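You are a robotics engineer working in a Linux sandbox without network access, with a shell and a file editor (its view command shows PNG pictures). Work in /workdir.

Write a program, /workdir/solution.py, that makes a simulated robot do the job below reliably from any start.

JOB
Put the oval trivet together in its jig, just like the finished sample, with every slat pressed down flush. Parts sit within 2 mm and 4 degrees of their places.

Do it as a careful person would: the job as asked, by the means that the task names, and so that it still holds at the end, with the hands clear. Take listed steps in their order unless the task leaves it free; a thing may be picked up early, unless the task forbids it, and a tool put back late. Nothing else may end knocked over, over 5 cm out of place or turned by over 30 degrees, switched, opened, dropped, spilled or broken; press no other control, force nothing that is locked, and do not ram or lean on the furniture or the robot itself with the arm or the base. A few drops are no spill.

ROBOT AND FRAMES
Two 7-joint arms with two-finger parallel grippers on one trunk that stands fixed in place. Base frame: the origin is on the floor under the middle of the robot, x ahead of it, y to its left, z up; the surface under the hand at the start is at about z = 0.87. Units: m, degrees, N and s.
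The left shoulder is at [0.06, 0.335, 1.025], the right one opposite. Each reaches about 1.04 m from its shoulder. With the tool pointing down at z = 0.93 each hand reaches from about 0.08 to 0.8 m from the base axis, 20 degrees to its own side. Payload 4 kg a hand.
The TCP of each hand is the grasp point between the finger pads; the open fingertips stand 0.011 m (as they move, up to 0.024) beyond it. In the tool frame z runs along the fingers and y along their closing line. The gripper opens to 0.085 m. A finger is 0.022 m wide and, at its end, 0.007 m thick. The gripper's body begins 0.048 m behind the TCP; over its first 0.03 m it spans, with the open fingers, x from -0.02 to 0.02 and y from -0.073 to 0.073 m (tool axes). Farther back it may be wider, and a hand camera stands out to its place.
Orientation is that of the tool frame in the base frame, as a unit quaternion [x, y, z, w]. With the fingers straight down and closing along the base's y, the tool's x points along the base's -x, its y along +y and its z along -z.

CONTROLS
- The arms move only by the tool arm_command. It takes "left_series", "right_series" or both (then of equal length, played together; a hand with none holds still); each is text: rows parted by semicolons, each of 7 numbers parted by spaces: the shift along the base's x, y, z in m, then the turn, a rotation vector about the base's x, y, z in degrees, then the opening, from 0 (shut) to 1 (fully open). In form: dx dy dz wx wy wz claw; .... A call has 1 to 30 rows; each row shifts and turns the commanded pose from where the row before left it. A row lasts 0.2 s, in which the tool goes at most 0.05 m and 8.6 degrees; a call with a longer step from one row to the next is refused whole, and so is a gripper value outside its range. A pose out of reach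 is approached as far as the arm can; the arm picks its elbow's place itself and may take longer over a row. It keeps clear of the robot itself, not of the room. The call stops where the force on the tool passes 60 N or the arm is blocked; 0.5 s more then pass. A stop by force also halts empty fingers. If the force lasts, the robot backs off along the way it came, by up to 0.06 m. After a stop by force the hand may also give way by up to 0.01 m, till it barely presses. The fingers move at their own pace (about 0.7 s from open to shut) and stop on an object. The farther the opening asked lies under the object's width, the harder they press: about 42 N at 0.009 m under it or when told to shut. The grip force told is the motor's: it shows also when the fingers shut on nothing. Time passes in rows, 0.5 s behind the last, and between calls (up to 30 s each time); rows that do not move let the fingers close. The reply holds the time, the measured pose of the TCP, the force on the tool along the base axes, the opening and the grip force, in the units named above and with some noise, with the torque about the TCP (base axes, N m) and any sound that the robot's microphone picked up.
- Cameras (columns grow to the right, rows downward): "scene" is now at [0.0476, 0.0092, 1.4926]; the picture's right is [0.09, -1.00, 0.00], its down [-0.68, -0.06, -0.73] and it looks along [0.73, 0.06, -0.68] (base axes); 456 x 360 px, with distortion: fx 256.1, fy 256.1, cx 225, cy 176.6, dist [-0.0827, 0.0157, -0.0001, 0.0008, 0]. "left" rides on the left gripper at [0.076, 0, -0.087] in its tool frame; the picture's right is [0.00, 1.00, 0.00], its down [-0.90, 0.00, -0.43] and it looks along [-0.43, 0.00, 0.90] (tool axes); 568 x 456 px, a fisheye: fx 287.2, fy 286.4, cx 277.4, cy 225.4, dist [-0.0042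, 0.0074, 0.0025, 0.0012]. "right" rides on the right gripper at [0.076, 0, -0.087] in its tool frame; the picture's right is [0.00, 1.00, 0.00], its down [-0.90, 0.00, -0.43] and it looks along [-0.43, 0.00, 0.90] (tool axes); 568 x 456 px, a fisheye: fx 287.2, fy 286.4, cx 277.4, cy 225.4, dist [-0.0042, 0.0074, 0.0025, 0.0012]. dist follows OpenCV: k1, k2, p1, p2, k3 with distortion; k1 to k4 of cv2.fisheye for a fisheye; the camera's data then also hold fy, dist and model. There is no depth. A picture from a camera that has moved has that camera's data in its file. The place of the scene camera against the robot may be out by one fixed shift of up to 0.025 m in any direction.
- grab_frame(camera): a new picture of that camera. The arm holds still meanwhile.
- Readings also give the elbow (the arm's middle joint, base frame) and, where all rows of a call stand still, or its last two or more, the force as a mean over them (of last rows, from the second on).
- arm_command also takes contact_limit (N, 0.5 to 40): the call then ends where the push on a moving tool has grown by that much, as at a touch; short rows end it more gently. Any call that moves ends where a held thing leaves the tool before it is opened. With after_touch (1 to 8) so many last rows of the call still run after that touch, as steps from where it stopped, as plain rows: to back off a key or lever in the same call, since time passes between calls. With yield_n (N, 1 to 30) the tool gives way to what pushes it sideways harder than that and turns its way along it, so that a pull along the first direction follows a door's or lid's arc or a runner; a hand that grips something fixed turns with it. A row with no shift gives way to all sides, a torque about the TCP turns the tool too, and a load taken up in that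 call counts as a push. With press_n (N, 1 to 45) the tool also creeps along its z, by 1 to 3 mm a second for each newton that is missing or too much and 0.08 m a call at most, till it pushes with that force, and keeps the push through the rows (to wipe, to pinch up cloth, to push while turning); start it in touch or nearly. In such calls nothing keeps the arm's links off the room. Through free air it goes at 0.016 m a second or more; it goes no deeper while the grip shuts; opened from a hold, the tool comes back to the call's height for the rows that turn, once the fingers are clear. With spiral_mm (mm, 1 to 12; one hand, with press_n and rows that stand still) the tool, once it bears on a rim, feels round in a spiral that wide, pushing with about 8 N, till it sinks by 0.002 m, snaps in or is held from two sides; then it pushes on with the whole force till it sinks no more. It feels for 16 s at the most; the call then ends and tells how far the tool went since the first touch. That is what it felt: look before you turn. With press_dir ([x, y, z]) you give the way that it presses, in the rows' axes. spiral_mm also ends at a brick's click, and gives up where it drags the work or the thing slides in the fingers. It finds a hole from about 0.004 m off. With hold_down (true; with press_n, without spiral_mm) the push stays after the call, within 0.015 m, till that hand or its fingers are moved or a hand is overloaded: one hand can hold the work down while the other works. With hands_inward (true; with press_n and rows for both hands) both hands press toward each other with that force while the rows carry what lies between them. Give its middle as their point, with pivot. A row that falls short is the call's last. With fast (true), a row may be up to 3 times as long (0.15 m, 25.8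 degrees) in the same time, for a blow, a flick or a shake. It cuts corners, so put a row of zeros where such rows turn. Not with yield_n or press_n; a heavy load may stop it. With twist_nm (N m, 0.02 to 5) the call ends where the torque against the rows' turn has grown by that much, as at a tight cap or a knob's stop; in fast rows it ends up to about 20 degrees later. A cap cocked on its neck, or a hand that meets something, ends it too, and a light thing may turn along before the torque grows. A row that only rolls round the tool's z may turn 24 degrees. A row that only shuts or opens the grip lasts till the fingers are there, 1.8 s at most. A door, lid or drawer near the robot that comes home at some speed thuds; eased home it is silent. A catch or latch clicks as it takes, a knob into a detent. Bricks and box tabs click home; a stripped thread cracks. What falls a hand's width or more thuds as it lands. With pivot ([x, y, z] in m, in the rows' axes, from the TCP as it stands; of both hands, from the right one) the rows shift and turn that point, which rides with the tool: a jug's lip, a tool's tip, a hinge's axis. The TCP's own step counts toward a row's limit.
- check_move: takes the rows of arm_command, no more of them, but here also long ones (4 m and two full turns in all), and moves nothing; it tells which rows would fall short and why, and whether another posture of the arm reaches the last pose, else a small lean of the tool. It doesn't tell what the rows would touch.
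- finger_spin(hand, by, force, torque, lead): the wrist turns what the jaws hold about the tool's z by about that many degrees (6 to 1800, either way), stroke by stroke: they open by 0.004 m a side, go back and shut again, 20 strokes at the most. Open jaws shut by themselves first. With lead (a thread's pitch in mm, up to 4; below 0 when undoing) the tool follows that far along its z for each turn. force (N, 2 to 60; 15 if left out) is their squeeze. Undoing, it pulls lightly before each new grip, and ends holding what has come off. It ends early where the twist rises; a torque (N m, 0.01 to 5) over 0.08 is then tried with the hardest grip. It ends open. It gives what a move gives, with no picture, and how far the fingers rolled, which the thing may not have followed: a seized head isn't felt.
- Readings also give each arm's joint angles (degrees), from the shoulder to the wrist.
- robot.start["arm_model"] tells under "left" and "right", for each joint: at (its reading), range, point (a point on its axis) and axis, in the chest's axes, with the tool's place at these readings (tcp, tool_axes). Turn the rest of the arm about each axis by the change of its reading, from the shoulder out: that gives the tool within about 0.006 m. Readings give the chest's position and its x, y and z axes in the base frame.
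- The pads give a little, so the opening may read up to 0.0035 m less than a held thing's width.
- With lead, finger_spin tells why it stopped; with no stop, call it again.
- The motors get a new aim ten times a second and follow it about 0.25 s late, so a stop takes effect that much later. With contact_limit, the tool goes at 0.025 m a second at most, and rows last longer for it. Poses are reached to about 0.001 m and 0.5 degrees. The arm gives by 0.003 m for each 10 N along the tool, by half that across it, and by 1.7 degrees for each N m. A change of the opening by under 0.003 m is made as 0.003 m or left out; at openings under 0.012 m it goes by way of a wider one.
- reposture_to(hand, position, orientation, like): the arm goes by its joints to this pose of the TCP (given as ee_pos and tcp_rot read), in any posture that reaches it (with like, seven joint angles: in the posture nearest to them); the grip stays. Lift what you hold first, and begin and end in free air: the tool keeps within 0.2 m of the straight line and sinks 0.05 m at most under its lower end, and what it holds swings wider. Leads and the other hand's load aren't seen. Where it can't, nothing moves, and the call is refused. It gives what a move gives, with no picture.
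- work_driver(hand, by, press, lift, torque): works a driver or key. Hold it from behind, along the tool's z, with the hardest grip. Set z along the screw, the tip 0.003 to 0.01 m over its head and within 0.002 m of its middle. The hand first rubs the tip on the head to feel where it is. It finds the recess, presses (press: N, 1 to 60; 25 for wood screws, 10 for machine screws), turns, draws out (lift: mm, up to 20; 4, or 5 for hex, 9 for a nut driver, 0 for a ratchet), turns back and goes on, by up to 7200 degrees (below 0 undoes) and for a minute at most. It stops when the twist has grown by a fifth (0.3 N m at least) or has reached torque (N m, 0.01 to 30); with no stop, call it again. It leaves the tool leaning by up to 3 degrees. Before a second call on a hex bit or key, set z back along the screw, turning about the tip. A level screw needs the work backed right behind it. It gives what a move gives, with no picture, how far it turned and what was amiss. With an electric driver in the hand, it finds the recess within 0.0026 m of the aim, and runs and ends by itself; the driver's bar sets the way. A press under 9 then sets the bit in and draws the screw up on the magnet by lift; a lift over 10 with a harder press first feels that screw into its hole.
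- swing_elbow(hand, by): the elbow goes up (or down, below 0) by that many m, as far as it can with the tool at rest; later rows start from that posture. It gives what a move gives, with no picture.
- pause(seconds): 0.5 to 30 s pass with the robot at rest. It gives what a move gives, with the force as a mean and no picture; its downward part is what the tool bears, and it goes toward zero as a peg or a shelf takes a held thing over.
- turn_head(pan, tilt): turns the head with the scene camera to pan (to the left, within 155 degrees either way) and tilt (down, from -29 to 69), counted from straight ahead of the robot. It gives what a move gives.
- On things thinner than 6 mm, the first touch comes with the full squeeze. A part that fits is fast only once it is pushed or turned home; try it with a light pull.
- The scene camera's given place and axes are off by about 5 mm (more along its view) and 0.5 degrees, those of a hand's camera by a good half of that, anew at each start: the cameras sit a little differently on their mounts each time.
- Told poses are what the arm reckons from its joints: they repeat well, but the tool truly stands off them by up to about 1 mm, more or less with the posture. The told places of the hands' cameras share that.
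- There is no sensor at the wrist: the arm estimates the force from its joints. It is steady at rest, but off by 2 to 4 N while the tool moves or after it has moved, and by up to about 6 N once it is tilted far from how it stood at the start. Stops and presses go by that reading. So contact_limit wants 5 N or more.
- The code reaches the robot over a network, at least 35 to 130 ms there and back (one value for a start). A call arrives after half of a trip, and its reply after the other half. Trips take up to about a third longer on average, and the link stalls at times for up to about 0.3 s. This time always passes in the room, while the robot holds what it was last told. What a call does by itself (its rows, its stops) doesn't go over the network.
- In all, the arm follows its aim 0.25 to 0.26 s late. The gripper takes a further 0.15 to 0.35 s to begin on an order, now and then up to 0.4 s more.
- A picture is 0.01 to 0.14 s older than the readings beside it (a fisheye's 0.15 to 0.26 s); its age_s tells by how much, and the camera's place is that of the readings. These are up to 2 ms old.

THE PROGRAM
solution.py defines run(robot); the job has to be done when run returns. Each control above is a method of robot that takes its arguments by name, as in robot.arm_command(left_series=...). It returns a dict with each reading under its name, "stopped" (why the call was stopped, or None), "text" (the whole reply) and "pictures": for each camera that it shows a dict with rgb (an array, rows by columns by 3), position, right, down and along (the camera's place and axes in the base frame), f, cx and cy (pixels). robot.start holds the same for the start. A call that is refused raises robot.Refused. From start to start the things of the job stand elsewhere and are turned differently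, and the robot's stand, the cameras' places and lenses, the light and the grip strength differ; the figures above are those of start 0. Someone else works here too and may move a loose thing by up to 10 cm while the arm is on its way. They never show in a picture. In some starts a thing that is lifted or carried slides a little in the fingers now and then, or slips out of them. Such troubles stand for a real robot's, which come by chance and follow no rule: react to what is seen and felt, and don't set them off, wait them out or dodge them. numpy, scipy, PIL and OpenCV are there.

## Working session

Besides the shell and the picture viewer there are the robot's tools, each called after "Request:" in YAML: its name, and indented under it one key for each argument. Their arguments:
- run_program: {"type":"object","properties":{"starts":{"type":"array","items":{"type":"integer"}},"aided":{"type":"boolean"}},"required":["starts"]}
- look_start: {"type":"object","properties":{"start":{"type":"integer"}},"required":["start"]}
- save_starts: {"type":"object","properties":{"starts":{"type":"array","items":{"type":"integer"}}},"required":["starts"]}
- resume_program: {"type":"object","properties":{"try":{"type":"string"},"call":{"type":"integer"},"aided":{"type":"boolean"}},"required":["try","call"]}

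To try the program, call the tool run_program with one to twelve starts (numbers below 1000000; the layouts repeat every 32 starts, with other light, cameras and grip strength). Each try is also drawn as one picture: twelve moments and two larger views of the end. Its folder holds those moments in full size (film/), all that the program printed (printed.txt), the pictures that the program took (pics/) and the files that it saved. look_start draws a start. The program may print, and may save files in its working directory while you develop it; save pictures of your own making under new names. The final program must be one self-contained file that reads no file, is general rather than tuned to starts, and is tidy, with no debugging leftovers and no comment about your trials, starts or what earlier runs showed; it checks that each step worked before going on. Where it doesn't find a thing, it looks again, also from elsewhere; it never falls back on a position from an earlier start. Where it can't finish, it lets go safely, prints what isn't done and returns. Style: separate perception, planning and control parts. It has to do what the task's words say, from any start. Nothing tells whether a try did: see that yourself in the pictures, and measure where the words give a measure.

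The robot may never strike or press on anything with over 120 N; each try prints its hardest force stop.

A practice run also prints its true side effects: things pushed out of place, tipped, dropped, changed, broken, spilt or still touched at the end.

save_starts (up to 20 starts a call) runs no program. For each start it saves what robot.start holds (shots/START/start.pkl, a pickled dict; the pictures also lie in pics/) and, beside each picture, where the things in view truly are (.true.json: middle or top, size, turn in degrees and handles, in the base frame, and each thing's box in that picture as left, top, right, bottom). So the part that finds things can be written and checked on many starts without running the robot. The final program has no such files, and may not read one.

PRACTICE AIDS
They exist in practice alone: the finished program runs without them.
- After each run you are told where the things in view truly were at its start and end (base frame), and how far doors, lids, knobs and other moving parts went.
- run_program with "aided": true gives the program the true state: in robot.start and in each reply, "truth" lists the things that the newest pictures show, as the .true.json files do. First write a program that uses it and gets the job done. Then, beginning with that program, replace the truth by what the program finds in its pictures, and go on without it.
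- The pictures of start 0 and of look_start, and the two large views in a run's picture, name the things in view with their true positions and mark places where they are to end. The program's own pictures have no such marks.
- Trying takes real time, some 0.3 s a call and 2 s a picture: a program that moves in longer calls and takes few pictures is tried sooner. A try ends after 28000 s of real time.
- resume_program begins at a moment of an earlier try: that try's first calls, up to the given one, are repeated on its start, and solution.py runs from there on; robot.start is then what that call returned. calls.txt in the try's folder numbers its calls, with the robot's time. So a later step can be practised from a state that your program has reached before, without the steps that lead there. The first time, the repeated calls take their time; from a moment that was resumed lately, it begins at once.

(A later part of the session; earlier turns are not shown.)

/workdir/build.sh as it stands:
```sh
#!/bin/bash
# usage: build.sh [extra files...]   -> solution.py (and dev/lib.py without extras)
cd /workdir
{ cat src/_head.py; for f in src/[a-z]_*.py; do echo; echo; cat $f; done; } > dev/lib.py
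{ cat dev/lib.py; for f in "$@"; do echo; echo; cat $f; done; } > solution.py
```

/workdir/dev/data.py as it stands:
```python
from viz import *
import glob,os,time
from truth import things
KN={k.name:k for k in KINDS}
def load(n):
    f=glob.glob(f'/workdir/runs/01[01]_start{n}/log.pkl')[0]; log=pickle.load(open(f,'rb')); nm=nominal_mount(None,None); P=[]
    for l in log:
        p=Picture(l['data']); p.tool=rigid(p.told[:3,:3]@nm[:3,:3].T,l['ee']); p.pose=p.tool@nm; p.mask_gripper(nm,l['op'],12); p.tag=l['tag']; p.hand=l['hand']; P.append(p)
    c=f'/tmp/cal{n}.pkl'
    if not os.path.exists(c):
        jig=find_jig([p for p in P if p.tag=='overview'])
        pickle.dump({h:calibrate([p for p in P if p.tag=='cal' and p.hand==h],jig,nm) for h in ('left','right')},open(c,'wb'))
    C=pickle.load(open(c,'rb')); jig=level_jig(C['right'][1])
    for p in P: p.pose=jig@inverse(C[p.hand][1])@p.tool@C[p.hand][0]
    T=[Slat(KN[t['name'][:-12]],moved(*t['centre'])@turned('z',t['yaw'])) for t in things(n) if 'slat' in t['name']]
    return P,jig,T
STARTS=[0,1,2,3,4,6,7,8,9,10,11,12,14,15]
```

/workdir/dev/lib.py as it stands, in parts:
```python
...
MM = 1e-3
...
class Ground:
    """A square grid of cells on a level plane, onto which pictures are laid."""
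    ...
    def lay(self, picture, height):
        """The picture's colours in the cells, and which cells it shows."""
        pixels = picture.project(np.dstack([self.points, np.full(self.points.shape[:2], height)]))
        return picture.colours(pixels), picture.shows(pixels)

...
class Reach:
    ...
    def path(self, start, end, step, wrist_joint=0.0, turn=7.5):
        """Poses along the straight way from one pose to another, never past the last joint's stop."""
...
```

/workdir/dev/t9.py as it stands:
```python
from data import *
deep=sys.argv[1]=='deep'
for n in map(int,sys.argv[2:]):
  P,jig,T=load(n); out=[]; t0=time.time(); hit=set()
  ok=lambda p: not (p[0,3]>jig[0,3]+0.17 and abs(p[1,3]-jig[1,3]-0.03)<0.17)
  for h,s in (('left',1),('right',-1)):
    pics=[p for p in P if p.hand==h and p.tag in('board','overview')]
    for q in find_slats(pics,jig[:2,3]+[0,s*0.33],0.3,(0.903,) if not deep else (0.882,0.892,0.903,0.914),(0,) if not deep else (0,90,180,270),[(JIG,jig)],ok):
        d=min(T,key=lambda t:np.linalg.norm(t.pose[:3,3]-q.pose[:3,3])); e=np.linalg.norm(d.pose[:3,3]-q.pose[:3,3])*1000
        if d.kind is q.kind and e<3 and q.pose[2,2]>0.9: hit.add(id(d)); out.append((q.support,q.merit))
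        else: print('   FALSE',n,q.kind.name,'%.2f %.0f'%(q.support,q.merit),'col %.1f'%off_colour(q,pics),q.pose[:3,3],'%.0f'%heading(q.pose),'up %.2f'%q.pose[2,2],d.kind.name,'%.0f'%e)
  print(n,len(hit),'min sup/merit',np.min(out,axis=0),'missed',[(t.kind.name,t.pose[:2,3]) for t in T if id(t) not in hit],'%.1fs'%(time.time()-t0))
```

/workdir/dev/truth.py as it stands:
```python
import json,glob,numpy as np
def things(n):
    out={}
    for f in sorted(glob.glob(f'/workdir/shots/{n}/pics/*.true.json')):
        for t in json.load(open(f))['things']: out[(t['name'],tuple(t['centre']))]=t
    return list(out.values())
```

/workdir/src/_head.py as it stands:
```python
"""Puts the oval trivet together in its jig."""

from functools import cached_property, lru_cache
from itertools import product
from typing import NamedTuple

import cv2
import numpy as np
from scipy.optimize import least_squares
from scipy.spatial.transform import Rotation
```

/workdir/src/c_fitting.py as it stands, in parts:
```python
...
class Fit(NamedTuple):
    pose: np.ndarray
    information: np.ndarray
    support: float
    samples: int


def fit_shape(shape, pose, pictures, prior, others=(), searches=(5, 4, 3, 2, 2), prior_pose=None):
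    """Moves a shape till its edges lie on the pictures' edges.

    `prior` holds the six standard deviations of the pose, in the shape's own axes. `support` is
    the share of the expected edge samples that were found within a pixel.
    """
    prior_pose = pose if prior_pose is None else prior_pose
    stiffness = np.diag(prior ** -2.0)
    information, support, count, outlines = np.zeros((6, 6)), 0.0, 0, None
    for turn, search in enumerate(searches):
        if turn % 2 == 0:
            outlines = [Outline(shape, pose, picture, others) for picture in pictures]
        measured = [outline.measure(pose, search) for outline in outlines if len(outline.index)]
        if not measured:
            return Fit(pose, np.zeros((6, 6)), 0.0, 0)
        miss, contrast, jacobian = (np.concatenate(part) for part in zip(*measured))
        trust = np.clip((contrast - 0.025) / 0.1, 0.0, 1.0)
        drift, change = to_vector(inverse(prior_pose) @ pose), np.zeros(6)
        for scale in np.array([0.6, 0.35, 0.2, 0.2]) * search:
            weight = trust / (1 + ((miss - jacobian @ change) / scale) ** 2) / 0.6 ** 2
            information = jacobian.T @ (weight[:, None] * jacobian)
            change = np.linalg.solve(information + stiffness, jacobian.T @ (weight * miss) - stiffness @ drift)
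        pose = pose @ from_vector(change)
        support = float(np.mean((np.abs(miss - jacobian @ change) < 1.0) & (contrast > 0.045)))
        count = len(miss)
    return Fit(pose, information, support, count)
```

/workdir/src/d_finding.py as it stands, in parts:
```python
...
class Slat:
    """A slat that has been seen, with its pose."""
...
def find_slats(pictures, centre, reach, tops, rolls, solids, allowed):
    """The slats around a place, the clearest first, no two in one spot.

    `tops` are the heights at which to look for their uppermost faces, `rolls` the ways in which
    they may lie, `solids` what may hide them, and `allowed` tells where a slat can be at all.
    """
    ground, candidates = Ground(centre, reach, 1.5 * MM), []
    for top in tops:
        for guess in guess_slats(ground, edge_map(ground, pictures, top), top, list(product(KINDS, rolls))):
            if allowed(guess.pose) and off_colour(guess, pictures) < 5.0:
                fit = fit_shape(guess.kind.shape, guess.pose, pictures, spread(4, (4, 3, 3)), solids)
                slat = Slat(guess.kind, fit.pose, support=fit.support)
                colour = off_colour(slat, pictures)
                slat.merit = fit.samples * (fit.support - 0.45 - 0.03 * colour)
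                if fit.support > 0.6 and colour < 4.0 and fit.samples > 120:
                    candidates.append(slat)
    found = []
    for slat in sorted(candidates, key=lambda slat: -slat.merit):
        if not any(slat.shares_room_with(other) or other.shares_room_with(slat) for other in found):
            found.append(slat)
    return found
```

```bash
cd /workdir && python3 - <<'E'
s=open('src/c_fitting.py').read()
s=s.replace("""    information: np.ndarray
    support: float
    samples: int
""","""    support: float
    detail: float
    samples: int
""")
s=s.replace("""    the share of the expected edge samples that were found within a pixel.""","""    the share of the expected edge samples that were found within a pixel, `detail` the same for
    the edges that cross the shape's x axis.""")
s=s.replace("    information, support, count, outlines = np.zeros((6, 6)), 0.0, 0, None\n","")
s=s.replace("return Fit(pose, np.zeros((6, 6)), 0.0, 0)","return Fit(pose, 0.0, 0.0, 0)")
s=s.replace("""        support = float(np.mean((np.abs(miss - jacobian @ change) < 1.0) & (contrast > 0.045)))
        count = len(miss)
    return Fit(pose, information, support, count)""","""    found = (np.abs(miss - jacobian @ change) < 1.0) & (contrast > 0.045)
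    crossing = np.concatenate([np.abs(outline.tangents[:, 0]) < 0.5 for outline in outlines])
    return Fit(pose, float(found.mean()), found[crossing].sum() / max(crossing.sum(), 1), len(found))""")
open('src/c_fitting.py','w').write(s)
s=open('src/d_finding.py').read()
s=s.replace("slat = Slat(guess.kind, fit.pose, support=fit.support)","slat = Slat(guess.kind, fit.pose, support=fit.support); slat.detail=fit.detail")
open('src/d_finding.py','w').write(s)
s=open('dev/t9.py').read()
s=s.replace("out.append((q.support,q.merit))","out.append((q.support,q.merit,q.detail))").replace("'%.2f %.0f'%(q.support,q.merit)","'%.2f %.0f det %.2f'%(q.support,q.merit,q.detail)")
open('dev/t9.py','w').write(s)
E
./build.sh; cd dev; (python3 t9.py q 0 1 2 3 4 6 7 > /tmp/a.txt & python3 t9.py q 8 9 10 11 12 14 15 > /tmp/b.txt; wait); cat /tmp/a.txt /tmp/b.txt | cut -c1-120;  (python3 t9.py deep 0 4 > /tmp/a.txt & python3 t9.py deep 6 14 > /tmp/b.txt; wait); cat /tmp/a.txt /tmp/b.txt | cut -c1-140
```

```text
   FALSE 0 long walnut 0.73 178 det 0.23 col 2.9 [ 0.668 -0.114  0.895] -180 up 0.94 long walnut 16
0 12 min sup/merit [  0.827 223.919   0.715] missed [] 6.9s
   FALSE 1 long walnut 0.78 206 det 0.26 col 3.0 [ 0.62  -0.113  0.894] -0 up 0.94 long walnut 17
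1 12 min sup/merit [  0.834 179.624   0.783] missed [] 7.5s
   FALSE 2 short walnut 0.61 24 det 0.54 col 3.6 [0.547 0.188 0.88 ] 90 up 1.00 short maple 220
   FALSE 2 long walnut 0.70 158 det 0.37 col 3.4 [ 0.672 -0.063  0.893] 180 up 0.95 long walnut 17
2 12 min sup/merit [  0.713 205.484   0.695] missed [] 10.2s
   FALSE 3 long walnut 0.73 210 det 0.27 col 2.3 [ 0.565 -0.263  0.893] -0 up 0.95 long walnut 15
3 12 min sup/merit [  0.811 219.416   0.712] missed [] 7.3s
   FALSE 4 short walnut 0.61 73 det 0.31 col 1.2 [ 0.735 -0.554  0.892] 2 up 0.98 cherry 101
   FALSE 4 short walnut 0.65 48 det 0.43 col 3.7 [ 0.796 -0.558  0.891] 91 up 1.00 cherry 152
4 12 min sup/merit [  0.77  186.62    0.645] missed [] 7.4s
   FALSE 6 long walnut 0.62 52 det 0.24 col 3.8 [0.602 0.264 0.893] 180 up 0.97 long maple 141
6 12 min sup/merit [  0.787 213.487   0.759] missed [] 6.8s
7 12 min sup/merit [  0.84  207.625   0.744] missed [] 9.0s
   FALSE 8 long walnut 0.60 45 det 0.25 col 3.6 [ 0.563 -0.376  0.891] 0 up 0.99 long walnut 14
8 12 min sup/merit [  0.819 235.893   0.731] missed [] 6.2s
   FALSE 9 short walnut 0.66 48 det 0.37 col 4.0 [ 0.797 -0.508  0.891] 91 up 1.00 cherry 153
9 12 min sup/merit [  0.811 222.513   0.711] missed [] 6.8s
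   FALSE 10 long walnut 0.62 60 det 0.32 col 3.2 [ 0.596 -0.112  0.894] -2 up 0.95 long walnut 16
10 12 min sup/merit [  0.801 174.36    0.721] missed [] 9.5s
   FALSE 11 short walnut 0.62 33 det 0.43 col 3.8 [ 0.747 -0.558  0.891] 92 up 1.00 cherry 153
11 12 min sup/merit [  0.782 172.467   0.728] missed [] 8.1s
12 12 min sup/merit [  0.809 206.21    0.694] missed [] 6.8s
   FALSE 14 long walnut 0.78 224 det 0.29 col 2.8 [ 0.654 -0.114  0.895] 180 up 0.95 long walnut 19
14 12 min sup/merit [  0.809 218.721   0.751] missed [] 6.7s
15 12 min sup/merit [  0.825 196.699   0.741] missed [] 8.2s
   FALSE 0 long walnut 0.68 122 det 0.47 col 2.5 [0.535 0.387 0.87 ] 85 up 1.00 short maple 22
   FALSE 0 short walnut 0.60 25 det 0.42 col 3.7 [0.741 0.328 0.873] 86 up 0.96 long maple 48
   FALSE 0 cherry 0.81 323 det 0.48 col 0.4 [ 0.669 -0.216  0.874] -0 up 1.00 cherry 18
   FALSE 0 long walnut 0.69 225 det 0.46 col 0.1 [ 0.668 -0.126  0.874] -0 up 1.00 long walnut 17
   FALSE 0 long walnut 0.73 178 det 0.23 col 2.9 [ 0.668 -0.114  0.895] -180 up 0.94 long walnut 16
   FALSE 0 cherry 0.65 124 det 0.43 col 1.6 [ 0.661 -0.213  0.907] -180 up 0.99 cherry 17
   FALSE 0 short walnut 0.70 117 det 0.49 col 2.5 [ 0.664 -0.17   0.873] 0 up 1.00 short walnut 18
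   FALSE 0 long walnut 0.71 106 det 0.22 col 3.7 [ 0.641 -0.101  0.896] -0 up 0.96 long walnut 37
   FALSE 0 long walnut 0.63 95 det 0.34 col 3.0 [ 0.664 -0.338  0.873] -0 up 1.00 long walnut 18
   FALSE 0 long maple 0.65 92 det 0.39 col 3.1 [ 0.683 -0.108  0.87 ] 180 up -0.99 long walnut 35
   FALSE 0 padauk 0.62 83 det 0.37 col 2.0 [ 0.668 -0.26   0.872] -0 up 1.00 padauk 19
   FALSE 0 cherry 0.64 71 det 0.31 col 3.8 [ 0.633 -0.47   0.883] 2 up 1.00 cherry 95
   FALSE 0 long walnut 0.67 69 det 0.24 col 4.0 [ 0.643 -0.094  0.873] -0 up 0.96 long walnut 45
   FALSE 0 short walnut 0.62 45 det 0.35 col 2.5 [ 0.666 -0.306  0.872] -0 up 1.00 short walnut 21
0 12 min sup/merit [  0.832 223.919   0.718] missed [] 70.6s
   FALSE 4 long walnut 0.64 51 det 0.37 col 3.8 [0.685 0.221 0.87 ] 90 up 0.98 long maple 41
   FALSE 4 cherry 0.73 225 det 0.39 col 0.6 [ 0.664 -0.316  0.873] -0 up 1.00 cherry 18
   FALSE 4 long walnut 0.75 200 det 0.41 col 3.8 [ 0.675 -0.496  0.874] 0 up 0.99 cherry 25
   FALSE 4 long maple 0.66 161 det 0.23 col 2.8 [ 0.667 -0.213  0.895] -0 up -0.95 long walnut 16
   FALSE 4 long walnut 0.68 160 det 0.24 col 2.2 [ 0.641 -0.568  0.884] 2 up 0.99 cherry 90
   FALSE 4 long walnut 0.64 151 det 0.32 col 1.2 [ 0.639 -0.549  0.902] 0 up 1.00 cherry 74
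   FALSE 4 long walnut 0.74 144 det 0.34 col 2.5 [ 0.674 -0.208  0.87 ] -0 up 1.00 long walnut 31
   FALSE 4 long walnut 0.65 140 det 0.17 col 1.8 [ 0.662 -0.591  0.866] -179 up 0.99 cherry 113
   FALSE 4 long walnut 0.78 130 det 0.34 col 3.4 [ 0.645 -0.193  0.872] -1 up 0.95 long walnut 45
   FALSE 4 short walnut 0.66 97 det 0.31 col 1.1 [ 0.695 -0.45   0.874] 0 up 1.00 long walnut 36
   FALSE 4 long walnut 0.63 86 det 0.41 col 2.4 [ 0.669 -0.224  0.872] 0 up 1.00 long walnut 20
   FALSE 4 long walnut 0.62 82 det 0.30 col 3.0 [ 0.664 -0.437  0.873] 0 up 1.00 long walnut 18
   FALSE 4 long walnut 0.66 71 det 0.31 col 3.3 [ 0.658 -0.244  0.908] -0 up 1.00 long walnut 24
   FALSE 4 short walnut 0.64 59 det 0.47 col 2.5 [ 0.671 -0.405  0.874] 0 up 1.00 short walnut 20
   FALSE 4 short walnut 0.61 57 det 0.38 col 2.3 [ 0.665 -0.269  0.872] 0 up 1.00 short walnut 19
   FALSE 4 cherry 0.61 54 det 0.20 col 3.3 [ 0.715 -0.578  0.868] 1 up 0.99 cherry 111
   FALSE 4 short walnut 0.65 48 det 0.43 col 3.7 [ 0.796 -0.558  0.891] 91 up 1.00 cherry 152
   FALSE 4 cherry 0.62 42 det 0.41 col 3.7 [ 0.631 -0.539  0.903] 1 up 0.96 cherry 68
4 12 min sup/merit [  0.77  186.62    0.645] missed [] 78.8s
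   FALSE 6 long walnut 0.72 105 det 0.57 col 3.3 [0.618 0.437 0.87 ] 90 up 0.96 long maple 39
   FALSE 6 long maple 0.61 84 det 0.33 col 3.0 [0.615 0.264 0.893] -0 up -0.97 long maple 141
   FALSE 6 short maple 0.75 211 det 0.39 col 2.7 [ 0.622 -0.063  0.896] 180 up -0.94 long walnut 18
   FALSE 6 cherry 0.71 192 det 0.41 col 1.4 [ 0.618 -0.346  0.873] -180 up 1.00 cherry 23
   FALSE 6 long walnut 0.68 181 det 0.30 col 1.0 [ 0.614 -0.286  0.873] 0 up 1.00 long walnut 18
   FALSE 6 long maple 0.66 163 det 0.45 col 2.2 [ 0.594 -0.058  0.874] -0 up -0.97 long walnut 35
   FALSE 6 long walnut 0.62 125 det 0.20 col 1.3 [ 0.591 -0.418  0.884] 2 up 0.99 cherry 91
   FALSE 6 short walnut 0.72 111 det 0.57 col 1.4 [ 0.555 -0.116  0.873] 178 up 1.00 short walnut 18
   FALSE 6 long walnut 0.67 77 det 0.33 col 3.8 [ 0.608 -0.095  0.909] 0 up 1.00 long walnut 25
   FALSE 6 short walnut 0.66 67 det 0.27 col 2.1 [ 0.617 -0.254  0.872] 0 up 1.00 short walnut 20
6 12 min sup/merit [  0.787 213.487   0.759] missed [] 78.7s
   FALSE 14 long walnut 0.61 56 det 0.30 col 3.1 [0.666 0.406 0.87 ] 86 up 1.00 long maple 39
   FALSE 14 long walnut 0.73 261 det 0.47 col 0.4 [ 0.67  -0.122  0.872] -0 up 0.98 long walnut 20
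   FALSE 14 long walnut 0.80 236 det 0.34 col 2.9 [ 0.659 -0.114  0.895] -0 up 0.95 long walnut 17
   FALSE 14 cherry 0.73 176 det 0.46 col 0.9 [ 0.669 -0.214  0.873] -0 up 1.00 cherry 19
   FALSE 14 long walnut 0.70 164 det 0.38 col 2.6 [ 0.624 -0.337  0.873] 0 up 1.00 long walnut 19
   FALSE 14 long walnut 0.63 155 det 0.30 col 0.9 [ 0.641 -0.469  0.883] 2 up 1.00 cherry 92
   FALSE 14 long walnut 0.75 142 det 0.38 col 2.8 [ 0.671 -0.109  0.871] -1 up 1.00 long walnut 29
   FALSE 14 cherry 0.65 138 det 0.35 col 1.5 [ 0.647 -0.396  0.873] 180 up 0.99 cherry 30
   FALSE 14 long walnut 0.74 133 det 0.31 col 2.8 [ 0.667 -0.247  0.872] -0 up 1.00 padauk 20
   FALSE 14 short walnut 0.69 124 det 0.58 col 0.9 [ 0.801 -0.18   0.873] 3 up 1.00 short walnut 22
   FALSE 14 long walnut 0.72 118 det 0.33 col 3.2 [ 0.659 -0.145  0.909] -0 up 1.00 long walnut 24
   FALSE 14 long walnut 0.74 116 det 0.36 col 3.4 [ 0.643 -0.095  0.874] -0 up 0.96 long walnut 44
   FALSE 14 padauk 0.63 98 det 0.39 col 1.0 [ 0.669 -0.261  0.874] -0 up 1.00 padauk 19
   FALSE 14 long walnut 0.64 96 det 0.41 col 2.4 [ 0.652 -0.212  0.908] 0 up 1.00 cherry 21
   FALSE 14 short walnut 0.67 64 det 0.38 col 2.5 [ 0.667 -0.305  0.872] 0 up 1.00 short walnut 20
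   FALSE 14 cherry 0.62 53 det 0.39 col 3.2 [ 0.671 -0.387  0.871] 0 up 0.94 cherry 21
14 12 min sup/merit [  0.809 218.721   0.751] missed [] 71.4s
```

```bash
cd /workdir
python3 - <<'E'
import sys; sys.path.insert(0,'dev')
from data import *
ims=[]
for n in (3,12):
    P,jig,T=load(n); g=Ground((0.6,0.0),0.75,2.5*MM); acc=0; w=0
    for p in P:
        if p.tag=='cal': continue
        c,s=g.lay(p,0.87); acc=acc+c*s[...,None]; w=w+s
    im=(acc/np.maximum(w,1)[...,None]).astype(np.uint8)[...,::-1].copy()
    for x in np.arange(0,1.3,0.1): u=int((x-0.6)/g.cell+g.half); im[::6,u]=255; cv2.putText(im,'%.1f'%x,(u,12),0,0.4,(0,255,255))
    for y in np.arange(-0.7,0.71,0.1): u=int(y/g.cell+g.half); im[u,::6]=255; cv2.putText(im,'%.1f'%y,(2,u),0,0.4,(0,255,255))
    ims.append(im)
cv2.imwrite('v/a.png',np.hstack(ims))
print([t for t in things(3) if 'sample' in t['name']])
E
```

```text
[{'name': 'finished sample', 'centre': [0.803, -0.063, 0.99], 'size': [0.3, 0.152, 0.241], 'yaw': -90.0, 'tilt': 0, 'foot_top_z': [0.87, 1.111], 'box': [171, 37, 266, 128]}]
```

View /workdir/v/a.png

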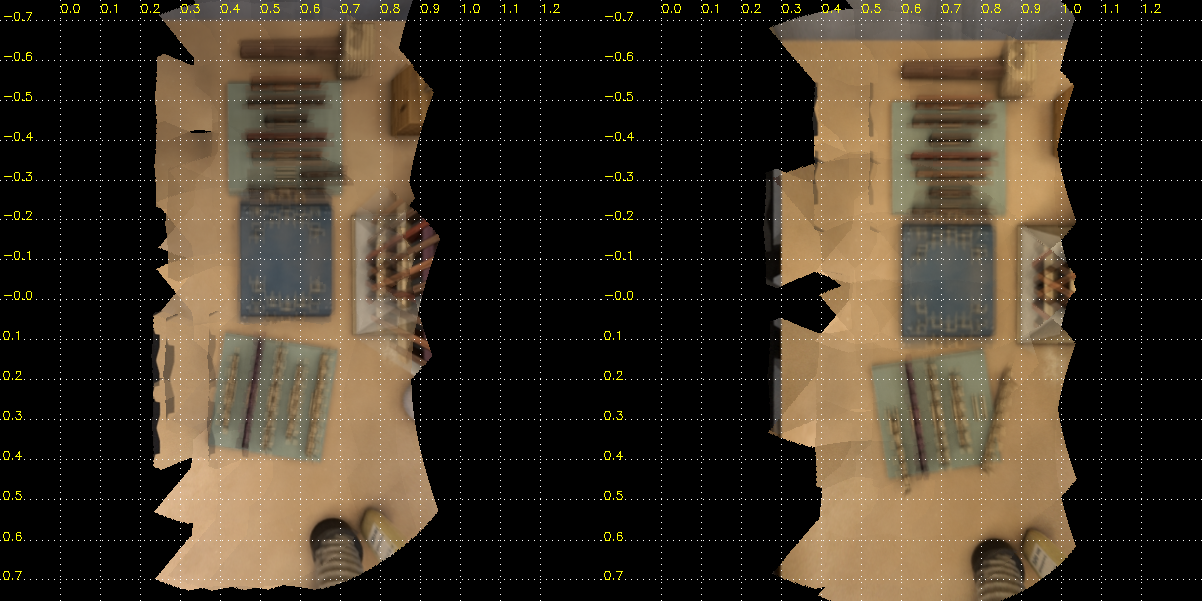

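```bash
cd /workdir; ls; ls src dev runs; cat build.sh; wc -l src/*.py
```

```text
build.sh
dev
pics
runs
shots
solution.py
src
start0
v
dev:
base.py
cam.py
data.py
lib.py
mont.py
t1.py
t2.py
t3.py
t4.py
t5.py
t6.py
t7.py
t8.py
t9.py
truth.py
viz.py
x.py
x1.py
x2.py
x3.py
x4.py
x5.py
xhead.py

runs:
002_start1
003_start0
004_start0
005_start0
006_start0
007_start0
008_start0
009_start0
010_start0
010_start10
010_start12
010_start6
011_start1
011_start11
011_start14
011_start15
011_start2
011_start3
011_start4
011_start7
011_start8
011_start9

src:
_head.py
a_geometry.py
b_parts.py
c_fitting.py
d_finding.py
e_planning.py
f_arm.py
#!/bin/bash
# usage: build.sh [extra files...]   -> solution.py (and dev/lib.py without extras)
cd /workdir
{ cat src/_head.py; for f in src/[a-z]_*.py; do echo; echo; cat $f; done; } > dev/lib.py
{ cat dev/lib.py; for f in "$@"; do echo; echo; cat $f; done; } > solution.py
   10 src/_head.py
   82 src/a_geometry.py
  152 src/b_parts.py
  159 src/c_fitting.py
  232 src/d_finding.py
   81 src/e_planning.py
   99 src/f_arm.py
  815 total
```

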